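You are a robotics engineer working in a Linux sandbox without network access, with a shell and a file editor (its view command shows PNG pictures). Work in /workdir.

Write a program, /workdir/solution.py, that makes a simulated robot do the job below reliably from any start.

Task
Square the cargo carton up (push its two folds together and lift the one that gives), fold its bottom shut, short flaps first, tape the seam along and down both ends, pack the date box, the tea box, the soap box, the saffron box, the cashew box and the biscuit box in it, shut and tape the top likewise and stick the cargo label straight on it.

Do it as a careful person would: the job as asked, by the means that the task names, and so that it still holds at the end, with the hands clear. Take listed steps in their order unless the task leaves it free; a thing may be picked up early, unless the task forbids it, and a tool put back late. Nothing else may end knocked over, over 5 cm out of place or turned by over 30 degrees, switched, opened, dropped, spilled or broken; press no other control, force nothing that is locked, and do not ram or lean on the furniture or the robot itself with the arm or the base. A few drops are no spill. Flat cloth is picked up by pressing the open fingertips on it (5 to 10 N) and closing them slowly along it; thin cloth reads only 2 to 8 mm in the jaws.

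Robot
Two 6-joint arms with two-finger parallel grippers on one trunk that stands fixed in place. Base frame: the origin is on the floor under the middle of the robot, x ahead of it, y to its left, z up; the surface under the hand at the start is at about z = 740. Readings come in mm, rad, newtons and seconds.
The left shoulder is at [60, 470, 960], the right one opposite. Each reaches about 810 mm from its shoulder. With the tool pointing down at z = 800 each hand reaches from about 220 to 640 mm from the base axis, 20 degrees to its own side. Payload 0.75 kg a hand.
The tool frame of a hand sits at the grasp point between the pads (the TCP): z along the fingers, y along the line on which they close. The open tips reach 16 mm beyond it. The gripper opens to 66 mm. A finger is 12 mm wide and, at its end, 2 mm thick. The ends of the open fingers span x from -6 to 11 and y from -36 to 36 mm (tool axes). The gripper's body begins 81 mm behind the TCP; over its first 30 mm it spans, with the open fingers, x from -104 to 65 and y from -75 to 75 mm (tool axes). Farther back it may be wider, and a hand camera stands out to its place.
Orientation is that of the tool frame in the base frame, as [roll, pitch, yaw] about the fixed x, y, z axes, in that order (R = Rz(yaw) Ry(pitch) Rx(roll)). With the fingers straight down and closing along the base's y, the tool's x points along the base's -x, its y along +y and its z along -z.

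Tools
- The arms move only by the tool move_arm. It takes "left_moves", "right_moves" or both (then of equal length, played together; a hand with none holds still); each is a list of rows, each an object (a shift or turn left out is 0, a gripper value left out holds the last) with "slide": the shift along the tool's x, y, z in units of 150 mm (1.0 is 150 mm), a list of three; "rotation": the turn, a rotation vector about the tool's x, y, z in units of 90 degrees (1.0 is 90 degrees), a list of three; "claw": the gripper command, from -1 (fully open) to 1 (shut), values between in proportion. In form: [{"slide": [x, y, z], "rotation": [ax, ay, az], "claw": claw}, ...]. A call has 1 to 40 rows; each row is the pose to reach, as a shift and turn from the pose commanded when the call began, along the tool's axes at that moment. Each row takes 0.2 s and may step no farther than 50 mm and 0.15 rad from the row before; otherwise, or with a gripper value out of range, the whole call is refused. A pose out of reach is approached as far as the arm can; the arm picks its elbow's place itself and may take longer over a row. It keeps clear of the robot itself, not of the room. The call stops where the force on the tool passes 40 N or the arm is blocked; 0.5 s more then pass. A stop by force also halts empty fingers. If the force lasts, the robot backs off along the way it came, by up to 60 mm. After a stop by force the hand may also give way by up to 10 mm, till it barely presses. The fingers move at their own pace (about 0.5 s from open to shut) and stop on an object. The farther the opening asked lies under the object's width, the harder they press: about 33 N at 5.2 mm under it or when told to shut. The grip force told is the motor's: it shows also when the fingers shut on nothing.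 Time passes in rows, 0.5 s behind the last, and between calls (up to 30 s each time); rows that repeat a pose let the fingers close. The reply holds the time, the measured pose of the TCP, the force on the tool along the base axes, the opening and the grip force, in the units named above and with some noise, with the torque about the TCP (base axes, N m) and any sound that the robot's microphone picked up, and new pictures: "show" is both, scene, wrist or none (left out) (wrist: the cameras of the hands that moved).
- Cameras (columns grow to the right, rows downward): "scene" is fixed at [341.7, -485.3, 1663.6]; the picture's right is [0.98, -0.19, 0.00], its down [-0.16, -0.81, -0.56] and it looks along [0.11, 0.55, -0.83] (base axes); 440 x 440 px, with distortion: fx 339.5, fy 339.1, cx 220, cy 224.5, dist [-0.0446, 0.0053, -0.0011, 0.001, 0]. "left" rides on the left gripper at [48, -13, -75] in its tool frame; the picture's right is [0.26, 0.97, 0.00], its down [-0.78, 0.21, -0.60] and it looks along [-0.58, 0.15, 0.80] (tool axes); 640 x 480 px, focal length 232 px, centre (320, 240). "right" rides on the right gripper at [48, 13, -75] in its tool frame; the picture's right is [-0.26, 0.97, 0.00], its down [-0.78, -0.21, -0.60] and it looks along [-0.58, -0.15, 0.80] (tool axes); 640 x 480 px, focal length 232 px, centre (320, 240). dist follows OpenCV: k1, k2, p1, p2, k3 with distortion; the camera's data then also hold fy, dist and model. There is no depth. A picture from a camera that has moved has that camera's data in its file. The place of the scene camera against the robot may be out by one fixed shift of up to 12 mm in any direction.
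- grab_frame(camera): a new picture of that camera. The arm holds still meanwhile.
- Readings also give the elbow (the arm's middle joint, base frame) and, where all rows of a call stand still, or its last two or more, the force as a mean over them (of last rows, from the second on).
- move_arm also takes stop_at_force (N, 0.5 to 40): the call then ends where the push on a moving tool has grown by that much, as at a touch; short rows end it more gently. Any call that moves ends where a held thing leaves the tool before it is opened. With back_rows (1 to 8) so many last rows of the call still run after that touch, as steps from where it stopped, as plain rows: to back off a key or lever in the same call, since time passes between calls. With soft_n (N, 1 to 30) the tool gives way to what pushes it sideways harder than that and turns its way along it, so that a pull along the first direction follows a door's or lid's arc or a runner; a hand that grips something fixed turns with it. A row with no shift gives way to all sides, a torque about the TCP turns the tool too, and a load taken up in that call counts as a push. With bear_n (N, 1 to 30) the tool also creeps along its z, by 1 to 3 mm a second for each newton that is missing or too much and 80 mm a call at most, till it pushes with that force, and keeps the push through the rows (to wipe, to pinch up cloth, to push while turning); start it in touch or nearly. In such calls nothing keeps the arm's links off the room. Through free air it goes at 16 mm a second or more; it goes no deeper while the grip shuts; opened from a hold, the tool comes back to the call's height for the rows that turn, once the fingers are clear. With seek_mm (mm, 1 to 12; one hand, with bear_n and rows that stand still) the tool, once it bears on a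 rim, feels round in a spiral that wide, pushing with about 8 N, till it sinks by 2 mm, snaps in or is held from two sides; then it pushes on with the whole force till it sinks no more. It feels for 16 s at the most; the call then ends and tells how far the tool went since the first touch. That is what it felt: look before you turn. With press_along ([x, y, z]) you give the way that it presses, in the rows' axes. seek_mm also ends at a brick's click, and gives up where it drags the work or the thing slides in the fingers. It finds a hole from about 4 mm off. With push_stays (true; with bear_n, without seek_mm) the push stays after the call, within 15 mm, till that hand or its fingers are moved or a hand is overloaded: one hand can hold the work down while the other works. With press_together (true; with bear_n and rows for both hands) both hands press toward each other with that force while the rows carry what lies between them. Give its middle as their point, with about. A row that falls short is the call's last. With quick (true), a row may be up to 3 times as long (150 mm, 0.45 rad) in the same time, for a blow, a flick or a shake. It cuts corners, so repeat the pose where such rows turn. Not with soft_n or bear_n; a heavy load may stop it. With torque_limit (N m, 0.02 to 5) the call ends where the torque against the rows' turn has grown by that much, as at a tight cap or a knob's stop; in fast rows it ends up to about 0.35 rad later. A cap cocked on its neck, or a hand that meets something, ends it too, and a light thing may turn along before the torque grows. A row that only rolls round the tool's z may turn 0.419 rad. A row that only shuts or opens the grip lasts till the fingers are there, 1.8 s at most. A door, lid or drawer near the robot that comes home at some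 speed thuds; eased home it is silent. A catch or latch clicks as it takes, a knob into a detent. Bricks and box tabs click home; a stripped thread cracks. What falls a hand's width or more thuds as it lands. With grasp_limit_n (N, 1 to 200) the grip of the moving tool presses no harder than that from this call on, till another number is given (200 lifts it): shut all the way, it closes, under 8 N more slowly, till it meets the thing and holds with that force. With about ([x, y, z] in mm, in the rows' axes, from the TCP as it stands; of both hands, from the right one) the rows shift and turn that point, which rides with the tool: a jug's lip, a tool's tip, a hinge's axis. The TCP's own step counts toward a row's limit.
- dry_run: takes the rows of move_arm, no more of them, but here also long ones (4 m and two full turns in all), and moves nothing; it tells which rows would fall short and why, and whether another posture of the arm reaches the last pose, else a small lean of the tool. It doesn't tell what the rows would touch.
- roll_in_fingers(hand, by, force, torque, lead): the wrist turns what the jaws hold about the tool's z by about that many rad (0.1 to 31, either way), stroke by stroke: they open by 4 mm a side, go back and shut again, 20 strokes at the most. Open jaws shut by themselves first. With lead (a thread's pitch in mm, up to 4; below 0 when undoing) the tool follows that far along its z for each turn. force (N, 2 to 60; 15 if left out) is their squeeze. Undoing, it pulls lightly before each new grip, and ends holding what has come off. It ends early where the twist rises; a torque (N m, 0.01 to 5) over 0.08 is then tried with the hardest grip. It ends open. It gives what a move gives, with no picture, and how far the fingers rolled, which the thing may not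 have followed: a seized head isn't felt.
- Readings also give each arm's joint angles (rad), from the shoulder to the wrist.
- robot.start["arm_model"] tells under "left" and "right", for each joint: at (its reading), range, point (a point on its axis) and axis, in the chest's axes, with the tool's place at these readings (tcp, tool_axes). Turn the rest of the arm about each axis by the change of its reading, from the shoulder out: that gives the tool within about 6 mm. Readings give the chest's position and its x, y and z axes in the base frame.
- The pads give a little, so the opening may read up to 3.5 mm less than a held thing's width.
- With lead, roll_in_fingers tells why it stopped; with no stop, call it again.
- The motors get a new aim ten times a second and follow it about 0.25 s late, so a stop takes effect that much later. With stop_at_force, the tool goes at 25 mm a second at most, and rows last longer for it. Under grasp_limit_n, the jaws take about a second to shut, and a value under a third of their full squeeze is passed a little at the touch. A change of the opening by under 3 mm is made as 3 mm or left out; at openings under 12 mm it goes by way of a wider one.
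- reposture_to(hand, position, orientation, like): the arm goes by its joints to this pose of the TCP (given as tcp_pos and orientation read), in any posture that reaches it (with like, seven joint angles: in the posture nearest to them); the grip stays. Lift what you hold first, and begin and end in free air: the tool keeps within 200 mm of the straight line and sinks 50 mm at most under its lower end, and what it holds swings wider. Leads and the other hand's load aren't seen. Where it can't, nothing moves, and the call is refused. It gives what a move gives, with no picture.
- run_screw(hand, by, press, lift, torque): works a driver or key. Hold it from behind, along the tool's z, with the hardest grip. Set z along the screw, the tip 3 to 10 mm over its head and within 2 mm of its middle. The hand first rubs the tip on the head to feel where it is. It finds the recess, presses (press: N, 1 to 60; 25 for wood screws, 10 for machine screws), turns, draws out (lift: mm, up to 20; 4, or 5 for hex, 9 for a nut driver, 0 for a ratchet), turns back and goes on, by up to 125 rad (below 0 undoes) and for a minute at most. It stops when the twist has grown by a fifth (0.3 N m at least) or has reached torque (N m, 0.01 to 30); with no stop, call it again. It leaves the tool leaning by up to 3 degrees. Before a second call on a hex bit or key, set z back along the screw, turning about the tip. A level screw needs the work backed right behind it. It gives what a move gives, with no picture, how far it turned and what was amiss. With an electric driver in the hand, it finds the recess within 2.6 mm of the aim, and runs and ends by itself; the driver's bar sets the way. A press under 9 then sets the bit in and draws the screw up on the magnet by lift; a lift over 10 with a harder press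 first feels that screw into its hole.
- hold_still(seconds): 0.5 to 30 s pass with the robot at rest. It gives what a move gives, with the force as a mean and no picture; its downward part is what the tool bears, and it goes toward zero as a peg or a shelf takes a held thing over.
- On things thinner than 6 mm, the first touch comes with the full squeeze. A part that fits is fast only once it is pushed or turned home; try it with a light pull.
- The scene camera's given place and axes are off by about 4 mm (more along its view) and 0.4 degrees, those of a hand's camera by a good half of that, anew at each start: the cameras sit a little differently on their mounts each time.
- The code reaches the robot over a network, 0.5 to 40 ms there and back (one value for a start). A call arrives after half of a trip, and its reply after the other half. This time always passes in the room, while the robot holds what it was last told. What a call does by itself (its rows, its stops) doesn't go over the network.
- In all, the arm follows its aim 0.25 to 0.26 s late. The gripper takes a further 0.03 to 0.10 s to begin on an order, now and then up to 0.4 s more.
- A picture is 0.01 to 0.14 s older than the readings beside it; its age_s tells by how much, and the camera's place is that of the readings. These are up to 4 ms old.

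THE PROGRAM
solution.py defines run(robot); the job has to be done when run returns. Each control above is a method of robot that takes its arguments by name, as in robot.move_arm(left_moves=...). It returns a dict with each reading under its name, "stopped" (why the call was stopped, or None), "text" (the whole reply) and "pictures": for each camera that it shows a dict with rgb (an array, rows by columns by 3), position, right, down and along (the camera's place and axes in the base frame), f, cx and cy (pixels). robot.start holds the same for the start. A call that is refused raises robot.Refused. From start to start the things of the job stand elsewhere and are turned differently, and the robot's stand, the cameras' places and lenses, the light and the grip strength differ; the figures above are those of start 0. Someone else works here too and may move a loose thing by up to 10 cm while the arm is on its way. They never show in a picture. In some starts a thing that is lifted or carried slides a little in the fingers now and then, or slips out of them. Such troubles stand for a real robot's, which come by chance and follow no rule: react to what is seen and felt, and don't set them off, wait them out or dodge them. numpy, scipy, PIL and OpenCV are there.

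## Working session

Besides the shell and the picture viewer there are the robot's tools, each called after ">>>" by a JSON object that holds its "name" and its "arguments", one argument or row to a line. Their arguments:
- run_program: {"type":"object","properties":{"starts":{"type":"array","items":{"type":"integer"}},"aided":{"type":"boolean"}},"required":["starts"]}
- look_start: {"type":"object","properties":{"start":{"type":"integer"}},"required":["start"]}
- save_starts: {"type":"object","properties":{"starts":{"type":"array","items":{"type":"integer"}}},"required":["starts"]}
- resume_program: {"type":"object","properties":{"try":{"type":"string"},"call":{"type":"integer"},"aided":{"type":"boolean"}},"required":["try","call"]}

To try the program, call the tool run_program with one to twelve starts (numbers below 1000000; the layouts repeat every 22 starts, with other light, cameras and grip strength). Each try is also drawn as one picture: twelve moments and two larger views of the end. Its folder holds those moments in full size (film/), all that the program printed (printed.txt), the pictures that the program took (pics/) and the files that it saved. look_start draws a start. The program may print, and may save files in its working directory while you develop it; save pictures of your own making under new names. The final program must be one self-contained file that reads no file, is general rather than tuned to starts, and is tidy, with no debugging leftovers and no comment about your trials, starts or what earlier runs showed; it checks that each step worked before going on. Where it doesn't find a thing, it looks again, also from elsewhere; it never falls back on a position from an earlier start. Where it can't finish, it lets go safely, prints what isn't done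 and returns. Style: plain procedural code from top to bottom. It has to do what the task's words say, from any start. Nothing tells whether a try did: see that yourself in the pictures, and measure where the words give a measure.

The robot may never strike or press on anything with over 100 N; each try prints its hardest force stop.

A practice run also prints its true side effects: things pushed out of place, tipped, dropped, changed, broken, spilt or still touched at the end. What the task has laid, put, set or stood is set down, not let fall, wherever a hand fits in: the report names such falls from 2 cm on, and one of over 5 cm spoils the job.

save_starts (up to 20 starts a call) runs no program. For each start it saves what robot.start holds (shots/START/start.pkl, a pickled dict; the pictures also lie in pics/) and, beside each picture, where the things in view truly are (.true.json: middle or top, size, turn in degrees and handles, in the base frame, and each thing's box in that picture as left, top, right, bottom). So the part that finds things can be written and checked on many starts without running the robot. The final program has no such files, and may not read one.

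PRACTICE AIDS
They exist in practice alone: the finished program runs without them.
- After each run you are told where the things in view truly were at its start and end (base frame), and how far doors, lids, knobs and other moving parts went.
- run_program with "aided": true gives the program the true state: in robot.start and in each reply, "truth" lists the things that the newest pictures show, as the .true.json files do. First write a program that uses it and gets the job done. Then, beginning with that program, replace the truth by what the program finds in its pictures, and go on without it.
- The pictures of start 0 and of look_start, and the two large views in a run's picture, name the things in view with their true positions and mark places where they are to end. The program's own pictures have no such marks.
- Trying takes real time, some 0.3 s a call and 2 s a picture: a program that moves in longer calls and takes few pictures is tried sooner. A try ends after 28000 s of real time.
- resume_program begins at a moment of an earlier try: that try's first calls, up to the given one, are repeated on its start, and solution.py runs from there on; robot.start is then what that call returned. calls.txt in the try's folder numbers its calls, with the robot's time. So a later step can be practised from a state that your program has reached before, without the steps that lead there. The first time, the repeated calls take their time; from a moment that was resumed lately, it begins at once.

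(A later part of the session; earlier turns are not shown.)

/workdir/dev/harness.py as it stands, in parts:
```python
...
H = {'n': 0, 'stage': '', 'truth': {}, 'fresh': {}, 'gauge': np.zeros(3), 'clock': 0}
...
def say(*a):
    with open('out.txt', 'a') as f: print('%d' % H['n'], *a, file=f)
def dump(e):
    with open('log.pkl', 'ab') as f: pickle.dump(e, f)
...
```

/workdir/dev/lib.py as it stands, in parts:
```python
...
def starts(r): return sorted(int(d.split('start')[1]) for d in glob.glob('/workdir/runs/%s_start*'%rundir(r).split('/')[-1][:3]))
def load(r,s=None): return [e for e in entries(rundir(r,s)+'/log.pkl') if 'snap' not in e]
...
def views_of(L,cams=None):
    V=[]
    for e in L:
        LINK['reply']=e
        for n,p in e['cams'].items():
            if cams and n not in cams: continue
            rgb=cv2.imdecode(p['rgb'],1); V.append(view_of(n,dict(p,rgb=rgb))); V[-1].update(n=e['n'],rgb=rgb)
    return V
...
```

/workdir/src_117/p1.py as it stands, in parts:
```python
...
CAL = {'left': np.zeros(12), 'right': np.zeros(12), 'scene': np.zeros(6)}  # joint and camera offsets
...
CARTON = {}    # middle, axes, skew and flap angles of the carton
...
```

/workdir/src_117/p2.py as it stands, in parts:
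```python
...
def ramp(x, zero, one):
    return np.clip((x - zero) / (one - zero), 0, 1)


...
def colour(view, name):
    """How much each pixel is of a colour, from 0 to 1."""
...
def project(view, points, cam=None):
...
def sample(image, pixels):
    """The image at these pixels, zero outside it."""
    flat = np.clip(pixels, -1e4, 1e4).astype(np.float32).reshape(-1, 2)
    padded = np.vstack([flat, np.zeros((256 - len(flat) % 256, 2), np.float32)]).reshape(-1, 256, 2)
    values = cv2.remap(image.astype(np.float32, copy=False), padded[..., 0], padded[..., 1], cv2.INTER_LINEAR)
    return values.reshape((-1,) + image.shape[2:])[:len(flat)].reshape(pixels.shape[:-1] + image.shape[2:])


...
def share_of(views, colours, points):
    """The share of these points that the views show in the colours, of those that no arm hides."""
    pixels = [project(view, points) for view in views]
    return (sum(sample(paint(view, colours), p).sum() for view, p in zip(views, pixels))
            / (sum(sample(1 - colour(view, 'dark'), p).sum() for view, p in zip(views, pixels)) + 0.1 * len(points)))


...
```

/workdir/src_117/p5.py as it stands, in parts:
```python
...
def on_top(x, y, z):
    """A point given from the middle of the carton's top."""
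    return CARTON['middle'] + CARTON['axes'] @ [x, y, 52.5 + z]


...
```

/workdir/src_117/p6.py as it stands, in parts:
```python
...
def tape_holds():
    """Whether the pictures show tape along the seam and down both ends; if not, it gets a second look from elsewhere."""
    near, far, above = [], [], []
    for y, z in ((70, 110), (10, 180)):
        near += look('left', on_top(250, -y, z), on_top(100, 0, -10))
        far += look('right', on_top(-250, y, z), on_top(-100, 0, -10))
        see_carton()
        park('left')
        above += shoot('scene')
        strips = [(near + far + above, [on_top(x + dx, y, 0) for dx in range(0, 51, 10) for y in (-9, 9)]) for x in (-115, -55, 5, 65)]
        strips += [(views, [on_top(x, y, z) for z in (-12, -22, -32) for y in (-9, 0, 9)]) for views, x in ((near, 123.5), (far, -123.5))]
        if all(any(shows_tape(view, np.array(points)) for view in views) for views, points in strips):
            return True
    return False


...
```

View /workdir/v.png

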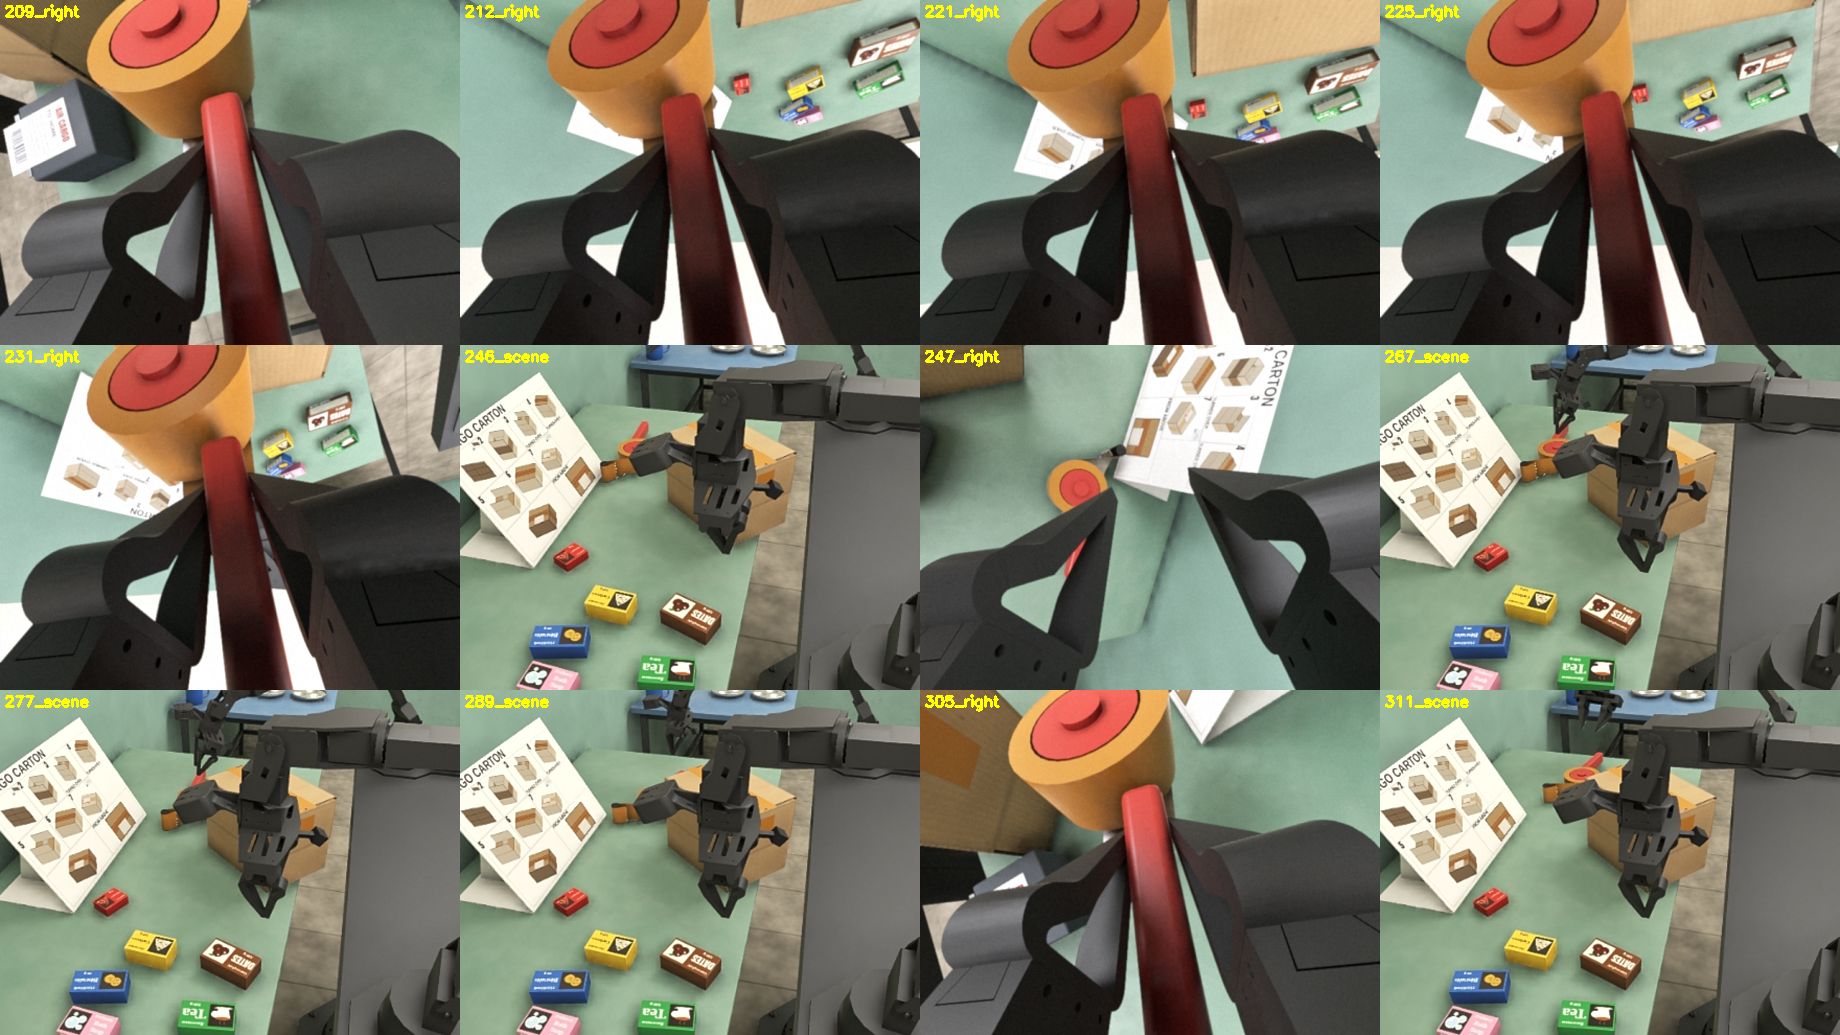

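```bash
cd /workdir; sed -n 510,620p solution.py; sed -n 836,848p solution.py; sed -n 1024,1066p solution.py; sed -n 1311,1315p solution.py
```

```text
# hue, its tolerance, least and most saturation, from the logarithms of red / green and green / blue
COLOURS = {'table': (147, 28, 0.1, 0.4), 'card': (61, 19, 0.19, 0.64), 'tape': (61, 19, 0.54, 1.4), 'brown': (58, 20, 0.19, 1.4),
           'red': (8, 14, 0.5, 9), 'date': (42, 12, 0.33, 1.1), 'tea': (140, 18, 0.45, 9), 'soap': (-17, 15, 0.2, 0.7),
           'saffron': (8, 14, 0.5, 9), 'cashew': (82, 10, 0.6, 9), 'biscuit': (-132, 20, 0.38, 9)}


def ramp(x, zero, one):
    return np.clip((x - zero) / (one - zero), 0, 1)


def view_of(name, picture):
    """A picture with its camera's data and its hue and saturation, freed of the cast that the table shows."""
    soft = cv2.GaussianBlur(picture['rgb'].astype(np.float32), (0, 0), 0.7) + 6
    rg, gb, light = np.log(soft[..., 0] / soft[..., 1]), np.log(soft[..., 1] / soft[..., 2]), soft.max(2) - 6
    table = (rg < -0.08) & (rg > -0.4) & (gb > -0.05) & (gb < 0.3) & (light > 60)
    if table.sum() > 6000:
        CAST[name] = (np.median(rg[table]) + 0.2, np.median(gb[table]) - 0.13)
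        light = light * 130 / np.clip(np.percentile(light[table], 75), 90, 190)
    rg, gb = rg - CAST[name][0], gb - CAST[name][1]
    return {'name': name, 'soft': soft, 'light': light, 'hue': np.degrees(np.arctan2(gb, rg)), 'sat': np.hypot(rg, gb), 'colours': {},
            'eye': np.array(picture['position'], float), 'axes': np.column_stack([picture['right'], picture['down'], picture['along']]),
            'focus': np.array([picture['f'], picture.get('fy', picture['f'])]), 'centre': np.array([picture['cx'], picture['cy']]) - 0.5,
            'lens': np.array(picture.get('dist', np.zeros(5)), float), 'q': joints(name) if name in HANDS else None}


def shoot(*names):
    return [view_of(name, LINK['robot'].grab_frame(camera=name)['pictures'][name]) for name in names]


def colour(view, name):
    """How much each pixel is of a colour, from 0 to 1."""
    known, sat, light = view['colours'], view['sat'], view['light']
    if name not in known:
        if name == 'white':
            known[name] = ramp(sat, 0.15, 0.09) * ramp(light, 95, 135)
        elif name == 'dark':
            known[name] = ramp(sat, 0.2, 0.13) * ramp(light, 105, 85)
        else:
            hue, tolerance, least, most = COLOURS[name]
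            known[name] = (ramp(np.abs(wrap(view['hue'] - hue)), tolerance + 4, tolerance - 4) * ramp(light, 15, 30)
                           * ramp(sat, 0.85 * least, 1.15 * least) * ramp(sat, 1.1 * most, 0.9 * most))
    return known[name]


def paint(view, names):
    return np.minimum(sum(colour(view, name) for name in names), 1).astype(np.float32)


def camera(view, cal=None):
    """The true place and axes of a view's camera."""
    offsets = (cal or CAL)[view['name']]
    eye, axes = view['eye'], view['axes']
    if view['name'] in HANDS:
        eye, axes = corrected(view['name'], view['q'], eye, axes, offsets)
    return eye + axes @ offsets[-6:-3], axes @ turn(offsets[-3:])


def project(view, points, cam=None):
    eye, axes = cam or camera(view)
    c = (points - eye) @ axes
    depth = np.maximum(c[..., 2], 1e-3)
    x, y = c[..., 0] / depth, c[..., 1] / depth
    k1, k2, p1, p2, k3 = view['lens']
    r = np.minimum(x * x + y * y, 2.0)
    grow = 1 + r * (k1 + r * (k2 + r * k3))
    if k1:
        x, y = x * grow + 2 * p1 * x * y + p2 * (r + 2 * x * x), y * grow + p1 * (r + 2 * y * y) + 2 * p2 * x * y
    return np.where(c[..., 2:] > 15, np.stack([x, y], -1) * view['focus'] + view['centre'], -1e4)


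def sample(image, pixels):
    """The image at these pixels, zero outside it."""
    flat = np.clip(pixels, -1e4, 1e4).astype(np.float32).reshape(-1, 2)
    padded = np.vstack([flat, np.zeros((256 - len(flat) % 256, 2), np.float32)]).reshape(-1, 256, 2)
    values = cv2.remap(image.astype(np.float32, copy=False), padded[..., 0], padded[..., 1], cv2.INTER_LINEAR)
    return values.reshape((-1,) + image.shape[2:])[:len(flat)].reshape(pixels.shape[:-1] + image.shape[2:])


def blacked_out(view, shapes):
    """The view without what it shows of the shapes, each given by points on its skin."""
    keep = np.ones_like(view['light'])
    for points in shapes:
        pixels = project(view, points)
        pixels = pixels[np.abs(pixels).max(1) < 5000].astype(np.int32)
        if len(pixels):
            cv2.fillConvexPoly(keep, cv2.convexHull(pixels), 0)
    return dict(view, light=view['light'] * keep, sat=view['sat'] * keep, colours={})


def without_loads(view):
    shell = np.array([unit(np.array(way) - 1.0) for way in np.ndindex(3, 3, 3) if way != (1, 1, 1)])
    return blacked_out(view, [pose_of(hand)[0] + pose_of(hand)[1] @ ball[:3] + ball[3] * shell
                              for hand in HANDS for ball in ARM[hand]['held']])


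def look(hand, eye, target, across=(0, 0, 0)):
    """Take a picture of target from eye, or near it, aiming just past the fingers; its rows run along across."""
    mount, past_fingers = (48, 13 * MIRROR[hand], -75), frame((-0.12, 0, 1), (1, 0, 0))
    for nearer, higher in ((0, 0), (0, 40), (50, 0), (50, 60), (110, 60), (110, 130)):
        spot = eye + nearer * unit(SHOULDER[hand] - eye) + higher * UP
        poses = [at(spot, frame(target - spot, (1, 0.01, 0)) @ rz(roll) @ past_fingers.T, mount) for roll in range(0, 360, 15)]
        options = [best_run(hand, [pose]) + (pose,) for pose in poses]
        for _, run, pose in sorted(options, key=lambda x: x[0] + 6 * norm(np.cross(x[2][1][:, 1], across))):
            if run is not None and strain(run) == 0 and room_for(hand, run[0], 66) > 22:
                travel(hand, pose, gap=None if len(ARM[hand]['held']) else 66)
                return shoot(hand)
    return []


# ---------------------------------------------------------------- fitting models to pictures



def share_of(views, colours, points):
    """The share of these points that the views show in the colours, of those that no arm hides."""
    pixels = [project(view, points) for view in views]
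    return (sum(sample(paint(view, colours), p).sum() for view, p in zip(views, pixels))
            / (sum(sample(1 - colour(view, 'dark'), p).sum() for view, p in zip(views, pixels)) + 0.1 * len(points)))


def points_of(blocks, heights=(-1, 0, 1), count=5):
    grid = np.array([(x, y, z) for x in np.linspace(-1, 1, count) for y in np.linspace(-1, 1, count) for z in heights])
    return np.vstack([c + (grid * half) @ R.T for c, R, half in blocks])

def see_carton(lies=False):
    """Bring the carton's place and skew up to date, searching for it if need be. Tells the angles of the upper flaps."""
    old = dict(CARTON)

    def state(values):
        if lies:
            return dict(old, **dict(zip(('middle', 'axes', 'skew'), lying(*values[:4]))))
        return dict(old, middle=np.r_[values[:2], old['middle'][2]], axes=rz(values[2]), skew=values[3], upper=values[4:])

    def model(values):
        return carton_blocks(**state(values))

    braced = max(old['upper'][0], old['upper'][2], *old['lower']) > 75
    if lies:
        guess, doubt = np.r_[PLACE['carton'], old['skew']], [20, 20, 6, 20]
    else:
        guess = np.r_[old['middle'][:2], heading(old['axes']), 0 if braced else old['skew'], old['upper']]
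        doubt = [20, 20, 6, 1.5 if braced else 6] + [8 if angle < 80 else 1 for angle in old['upper']]

    def fitted(skew=None):
        start = guess.copy()
        if skew is not None:
            start[3] = skew
            shape = [(c - TABLE * UP, R, half) for c, R, half in model(np.r_[0, 0, 0, start[3:]])]
            start[:3] = search(views, [(shape, lambda view: colour(view, 'brown') - colour(view, 'table'))],
                               guess[2] + np.arange(-48, 49, 6), guess[:2], (160, 160))
        values = fit(views, model, start, doubt, card_in_room, (20, 10, 5, 3))
        return agreement(views, model(values), card_in_room), values

    views = [without_loads(view) for view in shoot('scene', *HANDS)]
    for attempt in range(3):
        score, values = fitted()
        if score < 0.75:
            skews = (0, 30, 60, FLAT_SKEW) if lies else (guess[3],)
            score, values = max([(score, values)] + [fitted(skew) for skew in skews], key=lambda x: x[0])
        if score > 0.62:
            PLACE['carton'] = values[:3]
            note_carton(**dict(state(values), upper=old['upper']))
            return values[4:]
        for hand in HANDS:
            if attempt < 2 and not len(ARM[hand]['held']) and not norm(aim_of(hand)[2]):
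                views += map(without_loads, look(hand, old['middle'] + [-100 * attempt, -220 * MIRROR[hand], 300], old['middle']))
    need(False, 'the carton is not to be seen as it should be')
def on_top(x, y, z):
    """A point given from the middle of the carton's top."""
    return CARTON['middle'] + CARTON['axes'] @ [x, y, 52.5 + z]
```

```bash
cd /workdir; cat dev/t30.py | head -50; cat dev/probes.py | head -60; nproc; df -h /workdir | tail -1
```

```text
import sys; exec(open('/workdir/dev/lib.py').read())
L=load(sys.argv[1],sys.argv[2]); n0,n1=int(sys.argv[3]),int(sys.argv[4])
E=[e for e in L if n0<=e['n']<=n1 and e['cams']]
CAL.update(E[-1]['cal']); CARTON.update(E[-1]['carton'])
V=views_of(E); ims=[]
for v in V:
    im=v['rgb'].copy()
    P=np.array([on_top(x + dx, y, 0) for x in (-115, -55, 5, 65) for dx in range(0, 51, 10) for y in (-9, 9)])
    px=project(v,P)
    for u in px:
        if abs(u).max()<3000: cv2.circle(im,(int(u[0]),int(u[1])),1,(255,255,0),-1)
    print(v['n'],v['name'],np.round(sample(v['sat'],px)[::4]*100),np.round(sample(v['hue'],px)[::4]))
    ims.append(im)
sheet([ims[0],ims[1],ims[-1]],3,520)
def tr(name): return H['truth'].get(name) if H['n'] - H['fresh'].get(name, -99) < 6 else None
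_cal = calibrate
def calibrate():
    _cal(); t = H['truth'].get('cargo carton')
    if t: H['gauge'] = np.r_[np.array(t['centre'][:2]) - PLACE['carton'][:2], 0]; say('gauge', H['gauge'])
_see = see_carton
def see_carton(*a, **k):
    before = CARTON['middle'], heading(CARTON['axes']); r = _see(*a, **k); t = tr('cargo carton'); err = ''
    if t:
        w = [CARTON['middle'] + CARTON['axes'] @ side_of(CARTON['skew'], i)[0] + H['gauge'] - t['centre'] for i in (1, 3)]
        walls = [x['now'] if 'back' not in n else 180 - x['now'] for n, x in H['truth'].items() if n.endswith('wall') and tr(n)]
        err = 'err %s %.1f true wall %s tilt %s' % (min(w, key=norm), wrap(heading(CARTON['axes']) - t['yaw'], 180), walls[:1], t['tilt'])
    say('see', where().split('/')[-2], CARTON['middle'], '%.0f skew %.0f' % (heading(CARTON['axes']), CARTON['skew']), np.round(r).astype(int), 'moved %.0f' % norm(before[0] - CARTON['middle']), err,
        ' '.join(''.join(w[0] for w in n.split()[2:4]) + '%.0f' % x['now'] for n, x in H['truth'].items() if n.endswith('flap') and tr(n) and abs(x['now']) > 3))
    return r
_locate = locate
def locate(name, *a, **k):
    n0 = H['n']; r = _locate(name, *a, **k); t = H['truth'].get({'gun': 'red tape gun', 'label': 'cargo label', 'carton': 'cargo carton'}.get(name, name + ' box')); err = np.zeros(3)
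    if t: err = np.r_[PLACE[name][:2] + H['gauge'][:2] - (np.array(t['handles'][0]) + rz(PLACE[name][2]) @ GUN_LIES[LIE['gun']][0] @ HUB if name == 'gun' else t['centre'])[:2], wrap(PLACE[name][2] - t['yaw'] - 90 * (name in ('label', 'carton')), 180)]
    if H['n'] > n0 or norm(err) > 7 or 6 < r < np.inf: say('locate', name, 'lie', LIE.get(name), PLACE[name], 'off %.0f' % r, 'err', err, 'calls', H['n'] - n0)
    return r
_drag = drag
def drag(name, goal, *a):
    say('drag', name, PLACE[name], goal); _drag(name, goal, *a)
def brief(n):
    t = H['truth'].get(n); return t and '%s %s y%.0f t%.0f (%d ago)' % (n[:12], t['centre'], t['yaw'], t['tilt'], H['n'] - H['fresh'][n])
_agree = agreement
def agreement(*a):
    H['score'] = _agree(*a); return H['score']
_sg = see_gun
def see_gun():
    r = _sg(); t = tr('red tape gun'); p, R, _ = pose_of('right')
    say('gun', GUN['values'], 'score %.2f gap %.0f' % (H['score'], gap_of('right')), t and (R @ GUN['axes']).T @ (p + R @ (GUN['roller'] - GUN['axes'] @ ROLLER) + H['gauge'] - t['handles'][0])); return r
_roll = roll
def roll(*a, **k):
    r = _roll(*a, **k); x = LINK['reply']['text']
    say('roll', np.array(a[-1]).round().astype(int), r.round().astype(int), 'F', (np.array(LINK['reply']['right_wrist_force']) @ CARTON['axes']).round().astype(int), 'rip' * x.count('rip'), 'SNAP' * ('snap' in x)); return r
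_share = share_of
def share_of(views, colours, points):
    r = _share(views, colours, points); H.setdefault('shares', []).append(round(float(r), 2)); return r
_th = tape_holds
def tape_holds():
    H['shares'] = []; r = _th(); say('tape', r, H['shares'][-14:]); return r
_lb = lay_box
def lay_box(*a):
    H['box'] = a[0]; H['laid'] = _lb(*a); return H['laid']
_li = look_inside
def look_inside(bases):
    r = _li(bases); n = H.get('box'); old, H['inside'] = H.get('inside'), r
    if n:
        t = H['truth'].get(n + ' box')
        say('laid', n, H['laid'], (100 * (r[n] - old[n])).round().astype(int), t and '%s y%.0f t%.0f' % (((np.array(t['centre']) - H['gauge'] - on_top(0, 0, 0)) @ CARTON['axes']).round(), wrap(t['yaw'] - heading(CARTON['axes']), 180), t['tilt']))
    return r
_sl = see_label
def see_label():
    r = _sl(); say('see_label', r, '%.2f' % H['score'], brief('cargo label')); return r
_cl = check_label
def check_label():
    try: _cl()
    finally:
2
/dev/vda        252G   16G   66G  19% /
```

```bash
cd /workdir; cat > dev/tapeset.py <<'EOF'
import sys; exec(open('/workdir/dev/lib.py').read())
os.makedirs('/workdir/dev/cache/tape',exist_ok=True)
for r in sys.argv[1:]:
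    for s in starts(r):
        try: L=load(r,s)
        except Exception as x: print(r,s,x); continue
        groups=[];cur=[]
        for i,e in enumerate(L):
            if 'tape_holds' in e['tag'] or (cur and any(w in e['tag'] for w in ('look/travel','park/travel','see_carton/look')) and any('tape_holds' in f['tag'] for f in L[i:i+4])): cur.append(e)
            elif cur: groups.append(cur); cur=[]
        if cur: groups.append(cur)
        G=[[{k:v for k,v in e.items() if k not in('truth','text')} for e in g if e['cams']] for g in groups]
        pickle.dump(G,open('/workdir/dev/cache/tape/%s_%d.pkl'%(r,s),'wb'))
        print(r,s,[(g[0]['stage'],len(g)) for g in G if g],flush=True)
EOF
time python dev/tapeset.py 104 108 | tail -24; python - <<'EOF'
import pickle,glob
G=pickle.load(open(sorted(glob.glob('/workdir/dev/cache/tape/108*'))[0],'rb'))
for e in G[0]: print(e['n'],e['tag'],list(e['cams']))
EOF
```

```text
104 138 [('tape1', 6), ('tape2', 6)]
104 139 [('tape1', 6), ('tape2', 6)]
104 140 [('tape1', 6), ('tape2', 6)]
104 141 [('tape1', 12), ('tape1', 12), ('tape1', 12), ('tape1', 6), ('tape2', 6)]
104 142 [('tape1', 6), ('tape2', 6)]
104 143 [('tape1', 12), ('tape1', 6), ('tape2', 6)]
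104 144 [('tape1', 6), ('tape2', 6)]
104 145 [('tape1', 6), ('tape2', 6)]
104 146 [('tape1', 6), ('tape2', 6)]
104 147 [('tape1', 6), ('tape2', 6)]
104 148 [('tape1', 6), ('tape2', 6)]
104 149 [('tape1', 12), ('tape1', 6), ('tape2', 6)]
108 158 [('tape1', 6), ('tape2', 12), ('tape2', 6)]
108 164 [('tape1', 6), ('tape2', 6)]
108 165 [('tape1', 6), ('tape2', 6)]
108 166 [('tape1', 6), ('tape2', 6)]
108 167 [('tape1', 6), ('tape2', 6)]
108 168 [('tape1', 6), ('tape2', 6)]
108 169 [('tape1', 6), ('tape2', 6)]
108 170 [('tape1', 6), ('tape2', 6)]
108 171 [('tape1', 6), ('tape2', 6)]
108 172 [('tape1', 6), ('tape2', 6)]
108 173 [('tape1', 6), ('tape2', 6)]
108 176 [('tape1', 6), ('tape2', 6)]
194 tape_holds/tape_holds/look:606 ['left']
196 tape_holds/tape_holds/look:606 ['right']
197 tape_holds/see_carton/see_carton:1044 ['scene']
198 tape_holds/see_carton/see_carton:1044 ['left']
199 tape_holds/see_carton/see_carton:1044 ['right']
201 tape_seam/tape_holds/tape_holds:1667 ['scene']
real	0m6.195s
user	0m3.831s
sys	0m2.289s
```

```bash
cd /workdir; python dev/tapeset.py 099 100 105 106 109 111 096 >/dev/null; cat > dev/tapeeval.py <<'EOF'
import sys; exec(open('/workdir/dev/lib.py').read())
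def val(view, points):
    bare = project(view, np.vstack([points + y * CARTON['axes'][:, 1] for y in (-48, 48)]))
    weights = sample(colour(view, 'card'), bare) + 1e-6
    hue, light = (np.average(sample(view[key], bare), weights=weights) for key in ('hue', 'light'))
    view['colours']['glare'] = ramp(np.abs(view['hue'] - hue + 11), 9, 7) * ramp(view['light'], 1.02 * light, 1.06 * light)
    return share_of([view], ('tape', 'glare') if weights.sum() > 4 else ('tape',), points)
ZS=[(-5,-8),(-7,-10,-13),(-10,-13,-16),(-12,-22,-32),(-20,-26,-32),(-30,-35,-40),(-40,-44,-48)]
out=[]
for f in sorted(glob.glob('/workdir/dev/cache/tape/*.pkl'))[int(sys.argv[1])::2]:
    G=pickle.load(open(f,'rb'))
    for k,g in enumerate(G):
        if not g: continue
        final=k==len(G)-1 or not G[k+1] or G[k+1][0]['stage']!=g[0]['stage']
        CAL.update(g[-1]['cal']); CARTON.update(g[-1]['carton'])
        E=[e for e in g if 'see_carton' not in e['tag'] and 'look' in e['tag']]
        V=views_of(E); row=[]
        for cam,x in (('left',123.5),('right',-123.5)):
            row.append([max([val(v,np.array([on_top(x,y,z) for z in zs for y in (-9,0,9)])) for v in V if v['name']==cam] or [-1]) for zs in ZS])
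        out.append((os.path.basename(f)[:-4],g[0]['stage'],k,final,len(E),np.array(row)))
pickle.dump(out,open('/tmp/te%s.pkl'%sys.argv[1],'wb'))
EOF
time (python dev/tapeeval.py 0 & python dev/tapeeval.py 1; wait); python - <<'EOF'
import pickle,numpy as np
np.set_printoptions(precision=2,suppress=True,linewidth=200)
O=sorted(pickle.load(open('/tmp/te0.pkl','rb'))+pickle.load(open('/tmp/te1.pkl','rb')),key=lambda o:o[:3])
F=[o for o in O if o[3] and o[5][:,3].min()>0.5]; A=np.array([o[5] for o in F]); print(len(O),len(F))
for q in (0,1,5,50): print(q,np.percentile(A,q,axis=0).round(2).tolist())
for o in F:
    if o[5][:,1:6].min()<0.62: print(o[:5],o[5].round(2).tolist())
EOF
```

```text
164 92
0 [[0.7300000190734863, 0.8999999761581421, 0.9100000262260437, 0.9100000262260437, 0.9100000262260437, 0.9100000262260437, 0.9100000262260437], [0.15000000596046448, 0.6499999761581421, 0.8600000143051147, 0.9100000262260437, 0.9100000262260437, 0.9100000262260437, 0.6100000143051147]]
1 [[0.800000011920929, 0.9100000262260437, 0.9100000262260437, 0.9100000262260437, 0.9100000262260437, 0.9100000262260437, 0.9100000262260437], [0.25999999046325684, 0.6700000166893005, 0.8799999952316284, 0.9100000262260437, 0.9100000262260437, 0.9100000262260437, 0.8799999952316284]]
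5 [[0.9100000262260437, 0.9100000262260437, 0.9100000262260437, 0.9100000262260437, 0.9100000262260437, 0.9100000262260437, 0.9100000262260437], [0.44999998807907104, 0.800000011920929, 0.9100000262260437, 0.9100000262260437, 0.9100000262260437, 0.9100000262260437, 0.9100000262260437]]
50 [[0.9100000262260437, 0.9100000262260437, 0.9100000262260437, 0.9100000262260437, 0.9100000262260437, 0.9100000262260437, 0.9100000262260437], [0.8600000143051147, 0.9100000262260437, 0.9100000262260437, 0.9100000262260437, 0.9100000262260437, 0.9100000262260437, 0.9100000262260437]]
real	0m18.874s
user	0m35.635s
sys	0m1.085s
```

```bash
cd /workdir; cat > dev/tapeeval2.py <<'EOF'
import sys; exec(open('/workdir/dev/lib.py').read())
src=open('/workdir/dev/tapeeval.py').read(); exec(src[src.index('def val'):src.index('ZS=')])
out=[]
for f in sorted(glob.glob('/workdir/dev/cache/tape/*.pkl'))[int(sys.argv[1])::2]:
    G=pickle.load(open(f,'rb'))
    for k,g in enumerate(G):
        if not g: continue
        final=k==len(G)-1 or not G[k+1] or G[k+1][0]['stage']!=g[0]['stage']
        CAL.update(g[-1]['cal']); CARTON.update(g[-1]['carton'])
        E=[e for e in g if 'see_carton' not in e['tag']]
        V=views_of(E)
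        old=[max(val(v,np.array([on_top(x+dx,y,0) for dx in range(0,51,10) for y in (-9,9)])) for v in V) for x in (-115,-55,5,65)]
        new=[max(val(v,np.array([on_top(x+dx,y,0) for dx in (-6,0,6) for y in (-9,9)])) for v in V) for x in range(-108,109,18)]
        ends=[max([val(v,np.array([on_top(x,y,z+dz) for dz in (-3,0,3) for y in (-9,0,9)])) for v in V if v['name']==cam] or [-1]) for cam,x in (('left',123.5),('right',-123.5)) for z in (-12,-24,-36)]
        out.append((os.path.basename(f)[:-4],g[0]['stage'],k,final,len(E),np.array(old),np.array(new),np.array(ends)))
pickle.dump(out,open('/tmp/te%s.pkl'%sys.argv[1],'wb'))
EOF
ls dev/cache/tape | sed 's/_.*//' | uniq -c | tr '\n' ' '; time (python dev/tapeeval2.py 0 & python dev/tapeeval2.py 1; wait); python - <<'EOF'
import pickle,numpy as np
np.set_printoptions(precision=2,suppress=True,linewidth=200)
O=sorted(pickle.load(open('/tmp/te0.pkl','rb'))+pickle.load(open('/tmp/te1.pkl','rb')),key=lambda o:o[:3])
F=[o for o in O if o[3] and o[5].min()>0.5 and o[7][[1,4]].min()>0.5]; print(len(O),len(F))
for i in (5,6,7):
    A=np.array([o[i] for o in F],float)
    for q in (0,5,50): print(q,np.percentile(A,q,axis=0))
for o in F:
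    if min(o[6].min(),o[7].min())<0.7: print(o[:5],o[6],o[7])
print('others with some tape')
for o in O:
    if not any(o is f for f in F) and o[6].max()>0.5: print(o[:5],(o[6]*10).astype(int),(o[7]*10).astype(int))
EOF
```

```text
      1 099      12 104       8 105      12 106      12 108      12 109      12 111 164 92
0 [0.81 0.91 0.91 0.91]
5 [0.9  0.91 0.91 0.91]
50 [0.91 0.91 0.91 0.91]
0 [0.77 0.91 0.91 0.91 0.91 0.91 0.91 0.91 0.91 0.91 0.91 0.91 0.91]
5 [0.9  0.91 0.91 0.91 0.91 0.91 0.91 0.91 0.91 0.91 0.91 0.91 0.91]
50 [0.91 0.91 0.91 0.91 0.91 0.91 0.91 0.91 0.91 0.91 0.91 0.91 0.91]
0 [0.91 0.91 0.91 0.81 0.91 0.91]
5 [0.91 0.91 0.91 0.89 0.91 0.91]
50 [0.91 0.91 0.91 0.91 0.91 0.91]
others with some tape
('104_141', 'tape1', 0, False, 6) [ 1  0  0  0  0  0  0  0  0  0 10  6  6] [0 0 0 0 0 0]
('104_141', 'tape1', 1, False, 6) [ 3  2  0  0  0  0  0  0  0  0 15  4  6] [0 0 0 0 0 0]
('104_141', 'tape1', 2, False, 6) [ 1  0  0  0  0  0  0  0  0  0  3  6 23] [0 0 0 2 0 0]
('104_143', 'tape1', 0, False, 6) [2 1 0 0 0 5 2 2 0 0 0 1 0] [0 0 0 1 0 1]
('106_126', 'tape1', 0, False, 6) [5 4 1 0 0 2 0 0 0 2 3 0 0] [0 0 0 0 0 0]
('106_128', 'tape1', 1, False, 3) [9 9 9 9 9 9 9 9 9 9 9 9 9] [9 9 9 9 9 9]
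('106_142', 'tape1', 0, False, 6) [ 3  2  2  2  2  1  0  1  0  1  3 45 22] [0 0 0 0 0 0]
('106_70', 'tape1', 0, False, 6) [3 7 0 0 0 0 0 0 0 0 0 0 0] [0 0 0 3 0 0]
('106_81', 'tape1', 0, False, 6) [0 0 4 0 0 1 0 0 0 3 6 0 0] [0 0 0 1 1 0]
('109_170', 'tape1', 1, False, 6) [9 9 9 9 9 9 9 9 9 9 9 9 9] [0 0 0 9 9 9]
('109_170', 'tape1', 2, False, 6) [9 9 9 9 9 9 9 9 9 9 9 9 9] [0 0 0 9 9 9]
('109_170', 'tape1', 3, False, 6) [9 9 9 9 9 9 9 9 9 9 9 9 9] [0 0 0 9 9 9]
('109_170', 'tape1', 4, False, 6) [9 9 9 9 9 9 9 9 9 9 9 9 9] [0 0 0 9 9 9]
('109_170', 'tape1', 5, False, 6) [9 9 9 9 9 9 9 9 9 9 9 9 9] [0 0 0 9 9 9]
('109_170', 'tape1', 6, True, 6) [9 9 9 9 9 9 9 9 9 9 9 9 9] [0 0 0 9 9 9]
('109_179', 'tape1', 0, False, 6) [6 4 0 0 0 0 0 0 0 1 1 8 0] [0 0 0 2 0 0]
('111_179', 'tape1', 0, False, 6) [5 2 1 0 0 0 0 0 0 1 2 1 0] [0 0 0 2 0 0]
('111_179', 'tape2', 2, False, 6) [1 0 3 0 0 0 0 0 3 4 8 1 0] [0 0 0 3 0 0]
('111_188', 'tape1', 0, False, 6) [1 1 0 1 0 0 0 0 0 3 6 1 1] [0 0 0 1 0 0]
('111_188', 'tape1', 1, False, 6) [0 5 2 0 1 0 0 0 0 0 1 0 0] [0 0 0 1 0 0]
('111_188', 'tape2', 3, False, 6) [3 0 1 0 0 0 0 0 1 6 3 0 1] [0 0 0 1 0 0]
('111_190', 'tape1', 0, False, 6) [0 7 0 0 0 0 0 0 0 0 0 0 3] [0 0 0 0 0 0]
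('111_190', 'tape2', 3, False, 6) [0 0 8 0 0 0 0 0 1 0 0 1 1] [0 0 0 0 0 0]
('111_190', 'tape2', 4, False, 6) [2 0 0 0 0 0 0 0 0 0 1 5 1] [0 0 0 2 0 0]
('111_191', 'tape2', 2, False, 6) [2 0 0 0 0 0 0 1 2 0 0 7 0] [0 0 0 2 0 0]
('111_192', 'tape1', 0, False, 6) [3 4 2 0 0 0 0 0 0 6 5 1 0] [0 0 0 0 0 0]
('111_192', 'tape1', 1, True, 6) [9 9 9 9 9 9 9 9 9 9 9 9 9] [0 0 0 9 9 9]
('111_193', 'tape1', 1, False, 6) [0 3 2 1 0 0 0 0 0 0 6 5 0] [0 0 0 0 0 0]
('111_193', 'tape2', 4, True, 6) [0 0 3 1 0 0 0 1 3 0 2 5 0] [0 0 0 3 0 0]
('111_195', 'tape1', 0, False, 6) [5 0 0 0 0 0 0 1 0 0 1 2 1] [0 0 0 0 0 0]
('111_198', 'tape2', 2, False, 6) [0 4 0 0 0 0 0 0 0 0 5 0 0] [0 0 0 0 0 0]
('111_199', 'tape1', 0, False, 6) [8 0 0 0 0 0 0 0 0 0 0 0 0] [0 0 0 0 0 0]/workdir/src/p2.py:10: RuntimeWarning: divide by zero encountered in divide
  return np.clip((x - zero) / (one - zero), 0, 1)
/workdir/src/p2.py:10: RuntimeWarning: divide by zero encountered in divide
  return np.clip((x - zero) / (one - zero), 0, 1)

real	0m33.331s
user	0m59.729s
sys	0m0.981s
```

```bash
cd /workdir; python - <<'EOF'
p='src/p6.py'; s=open(p).read()
a="""        strips = [(near + far + above, [on_top(x + dx, y, 0) for dx in range(0, 51, 10) for y in (-9, 9)]) for x in (-115, -55, 5, 65)]
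        strips += [(views, [on_top(x, y, z) for z in (-12, -22, -32) for y in (-9, 0, 9)]) for views, x in ((near, 123.5), (far, -123.5))]
"""
b="""        strips = [(near + far + above, [on_top(x + dx, y, 0) for dx in (-6, 0, 6) for y in (-9, 9)]) for x in range(-108, 109, 18)]
        strips += [(views, [on_top(x, y, z + dz) for dz in (-3, 0, 3) for y in (-9, 0, 9)])
                   for views, x in ((near, 123.5), (far, -123.5)) for z in (-12, -24, -36)]
"""
assert a in s; s=s.replace(a,b)
a="ramp(view['light'], 1.02 * light, 1.06 * light)"; assert a in s
s=s.replace(a,"ramp(view['light'] / max(light, 1), 1.02, 1.06)")
a="Whether the pictures show tape along the seam and down both ends; if not"; assert a in s
s=s.replace(a,"Whether the pictures show unbroken tape along the seam and down both ends; if not")
open(p,'w').write(s)
EOF
cat > dev/x3.py <<'EOF'
_th3 = tape_holds
def tape_holds():
    r = _th3(); first = not H.get('forced' + H['stage']); H['forced' + H['stage']] = True
    if r and first: say('FORCED retape'); return False
    return r
EOF
dev/b.sh "SHOW={'lay_tape':'both'};STOP='flip'" dev/x3.py; cat dev/s.sh
```

```text
#!/bin/bash
# s.sh run : unusual lines of all starts
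r=${1:--}; [ $r = - ] && r=$(ls /workdir/runs | sort | tail -1 | cut -c1-3)
for d in $(ls -d /workdir/runs/${r}_* | sort -t t -k3 -n); do echo "## $(basename $d)"; grep -E '!!|NEED|REFUSED|locate|tape False|see_label|^[0-9]+ label|Error|drag [^c]|laid.*(False|t[1-9])' $d/out.txt | grep -v "heard: snap$\|locate carton" | sed 's/; the commanded pose is now the measured one//; s/out of reach, approached as far as the arm can/OOR/; s/the held thing left the tool/LEFT/' | cut -c1-${2:-170}; done
```

>>> {"name": "run_program", "arguments": {
  "starts": [207,202],
  "aided": true
}}

```text
start 207: the program ran to its end; ended at 772 s after 274 calls; force stops 0; side effects: none; picture: runs/118_start207/film.png
truly, at the start (base frame, mm): cargo carton middle [470.0, 135.0, 742.0], turned -90.0 degrees; date box middle [371.0, 329.0, 758.0], turned -19.0 degrees; cargo carton inside top [425.0, 135.0, 828.0], turned -90.0 degrees; tea box middle [377.0, 463.0, 760.0], turned 9.0 degrees; soap box middle [562.0, 521.0, 755.0], turned 177.0 degrees; saffron box middle [665.0, 215.0, 751.0], turned 65.0 degrees; cashew box middle [525.0, 334.0, 759.0], turned -3.0 degrees; biscuit box middle [581.0, 437.0, 757.0], turned 15.0 degrees; cargo label middle [370.0, -265.0, 815.0], turned -90.0 degrees; cargo carton back bottom flap middle [376.0, -35.0, 752.0], turned to 0.0 degrees (shut 90.0, open 0.0); cargo carton front bottom flap middle [376.0, 135.0, 742.0], turned to 0.0 degrees (shut 90.0, open 0.0); cargo carton left bottom flap middle [380.0, 170.0, 749.0], turned to 0.0 degrees (shut 90.0, open 0.0); cargo carton back wall middle [470.0, -35.0, 752.0], turned to 178.0 degrees (shut 90.0, open 0.0); cargo carton left wall middle [470.0, 170.0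, 749.0], turned to 2.0 degrees (shut 90.0, open 0.0); cargo carton back top flap middle [564.0, -35.0, 752.0], turned to 0.0 degrees (shut 90.0, open 0.0); label feeder middle [396.0, -265.0, 777.0], turned -90.0 degrees
truly, at the end (base frame, mm): cargo carton middle [346.0, -115.0, 876.0], turned -34.0 degrees; date box middle [371.0, 329.0, 758.0], turned -19.0 degrees; cargo carton inside top [394.0, -42.0, 921.0], turned -34.0 degrees; tea box middle [377.0, 463.0, 760.0], turned 9.0 degrees; soap box middle [562.0, 521.0, 755.0], turned 177.0 degrees; saffron box middle [665.0, 215.0, 751.0], turned 65.0 degrees; cashew box middle [525.0, 334.0, 759.0], turned -3.0 degrees; biscuit box middle [581.0, 437.0, 757.0], turned 15.0 degrees; cargo label middle [370.0, -265.0, 815.0], turned -90.0 degrees; cargo carton right wall middle [498.0, -111.0, 876.0], turned to 87.8 degrees (shut 90.0, open 0.0); cargo carton right bottom flap middle [463.0, -86.0, 923.0], turned to 90.0 degrees (shut 90.0, open 0.0); cargo carton front bottom flap middle [370.0, -79.0, 927.0], turned to 90.2 degrees (shut 90.0, open 0.0); cargo carton right top flap middle [498.0, -112.0, 787.0], turned to -0.0 degrees (shut 90.0, open 0.0); cargo carton back bottom flap middle [423.0, -10.0, 927.0], turned to 90.3 degrees (shut 90.0, open 0.0); label feeder middle [396.0, -265.0, 777.0], turned -90.0 degrees; red tape gun middle [621.0, -372.0, 769.0], turned 81.0 degrees
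truly, parts that move: cargo carton back bottom flap turns from 90 (shut) to 0 (open) degrees: 0 at the start, -2.6 to 90.3 on the way, 90.3 at the end; cargo carton front bottom flap turns from 90 (shut) to 0 (open) degrees: 0 at the start, -1.5 to 90.3 on the way, 90.2 at the end; cargo carton left bottom flap turns from 90 (shut) to 0 (open) degrees: 0 at the start, 0 to 110.8 on the way, 90 at the end; cargo carton back wall turns from 90 (shut) to 0 (open) degrees: 178 at the start, 45 to 178 on the way, 92.2 at the end; cargo carton left wall turns from 90 (shut) to 0 (open) degrees: 2 at the start, 2 to 135 on the way, 87.8 at the end; cargo carton back top flap turns from 90 (shut) to 0 (open) degrees: 0 at the start, -1.6 to 1.3 on the way, 1.3 at the end; cargo carton left top flap turns from 90 (shut) to 0 (open) degrees: 0 at the start, 0 to 0 on the way, 0 at the end; cargo carton front top flap turns from 90 (shut) to 0 (open) degrees: 0 at the start, 0 to 3.4 on the way, 0.5 at the end

start 202: the program ran to its end; ended at 636 s after 255 calls; force stops 0; side effects: none; picture: runs/118_start202/film.png
truly, at the start (base frame, mm): cargo carton middle [420.0, 135.0, 742.0], turned -90.0 degrees; date box middle [324.0, 538.0, 758.0], turned -164.0 degrees; cargo carton inside top [375.0, 135.0, 828.0], turned -90.0 degrees; tea box middle [292.0, 448.0, 760.0], turned 0.0 degrees; soap box middle [536.0, 332.0, 755.0], turned 65.0 degrees; saffron box middle [446.0, 390.0, 751.0], turned 57.0 degrees; cashew box middle [449.0, 533.0, 759.0], turned -35.0 degrees; biscuit box middle [617.0, 482.0, 757.0], turned -31.0 degrees; cargo label middle [320.0, -265.0, 815.0], turned -90.0 degrees; cargo carton back bottom flap middle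 [326.0, -35.0, 752.0], turned to 0.0 degrees (shut 90.0, open 0.0); cargo carton left bottom flap middle [330.0, 170.0, 749.0], turned to 0.0 degrees (shut 90.0, open 0.0); cargo carton right bottom flap middle [330.0, -70.0, 745.0], turned to -0.0 degrees (shut 90.0, open 0.0); cargo carton left wall middle [420.0, 170.0, 749.0], turned to 2.0 degrees (shut 90.0, open 0.0); cargo carton back wall middle [420.0, -35.0, 752.0], turned to 178.0 degrees (shut 90.0, open 0.0); cargo carton front bottom flap middle [326.0, 135.0, 742.0], turned to 0.0 degrees (shut 90.0, open 0.0); cargo carton right wall middle [420.0, -70.0, 745.0], turned to 2.0 degrees (shut 90.0, open 0.0)
truly, at the end (base frame, mm): cargo carton middle [351.0, -112.0, 876.0], turned -34.0 degrees; date box middle [324.0, 538.0, 758.0], turned -164.0 degrees; cargo carton inside top [399.0, -39.0, 921.0], turned -34.0 degrees; tea box middle [292.0, 448.0, 760.0], turned 0.0 degrees; soap box middle [536.0, 332.0, 755.0], turned 65.0 degrees; saffron box middle [446.0, 390.0, 751.0], turned 57.0 degrees; cashew box middle [449.0, 533.0, 759.0], turned -35.0 degrees; biscuit box middle [617.0, 482.0, 757.0], turned -31.0 degrees; cargo label middle [320.0, -265.0, 815.0], turned -90.0 degrees; cargo carton right bottom flap middle [468.0, -83.0, 923.0], turned to 90.0 degrees (shut 90.0, open 0.0); cargo carton right wall middle [503.0, -109.0, 876.0], turned to 87.8 degrees (shut 90.0, open 0.0); cargo carton front bottom flap middle [375.0, -76.0, 927.0], turned to 90.2 degrees (shut 90.0, open 0.0); cargo carton back bottom flap middle [428.0, -7.0, 927.0], turned to 90.3 degrees (shut 90.0, open 0.0); cargo carton right top flap middle [503.0, -109.0, 787.0], turned to -0.0 degrees (shut 90.0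, open 0.0); label feeder middle [346.0, -265.0, 777.0], turned -90.0 degrees; red tape gun middle [573.0, -369.0, 769.0], turned 80.0 degrees
truly, parts that move: cargo carton back bottom flap turns from 90 (shut) to 0 (open) degrees: 0 at the start, -2.5 to 90.3 on the way, 90.3 at the end; cargo carton left bottom flap turns from 90 (shut) to 0 (open) degrees: 0 at the start, 0 to 112.6 on the way, 90 at the end; cargo carton right bottom flap turns from 90 (shut) to 0 (open) degrees: -0 at the start, -0 to 109.7 on the way, 90 at the end; cargo carton left wall turns from 90 (shut) to 0 (open) degrees: 2 at the start, 2 to 104.9 on the way, 87.8 at the end; cargo carton back wall turns from 90 (shut) to 0 (open) degrees: 178 at the start, 45 to 178 on the way, 92.2 at the end; cargo carton front bottom flap turns from 90 (shut) to 0 (open) degrees: 0 at the start, -1.5 to 90.3 on the way, 90.2 at the end; cargo carton right wall turns from 90 (shut) to 0 (open) degrees: 2 at the start, 2 to 135 on the way, 87.8 at the end; cargo carton left top flap turns from 90 (shut) to 0 (open) degrees: 0 at the start, 0 to 0 on the way, 0 at the end
```

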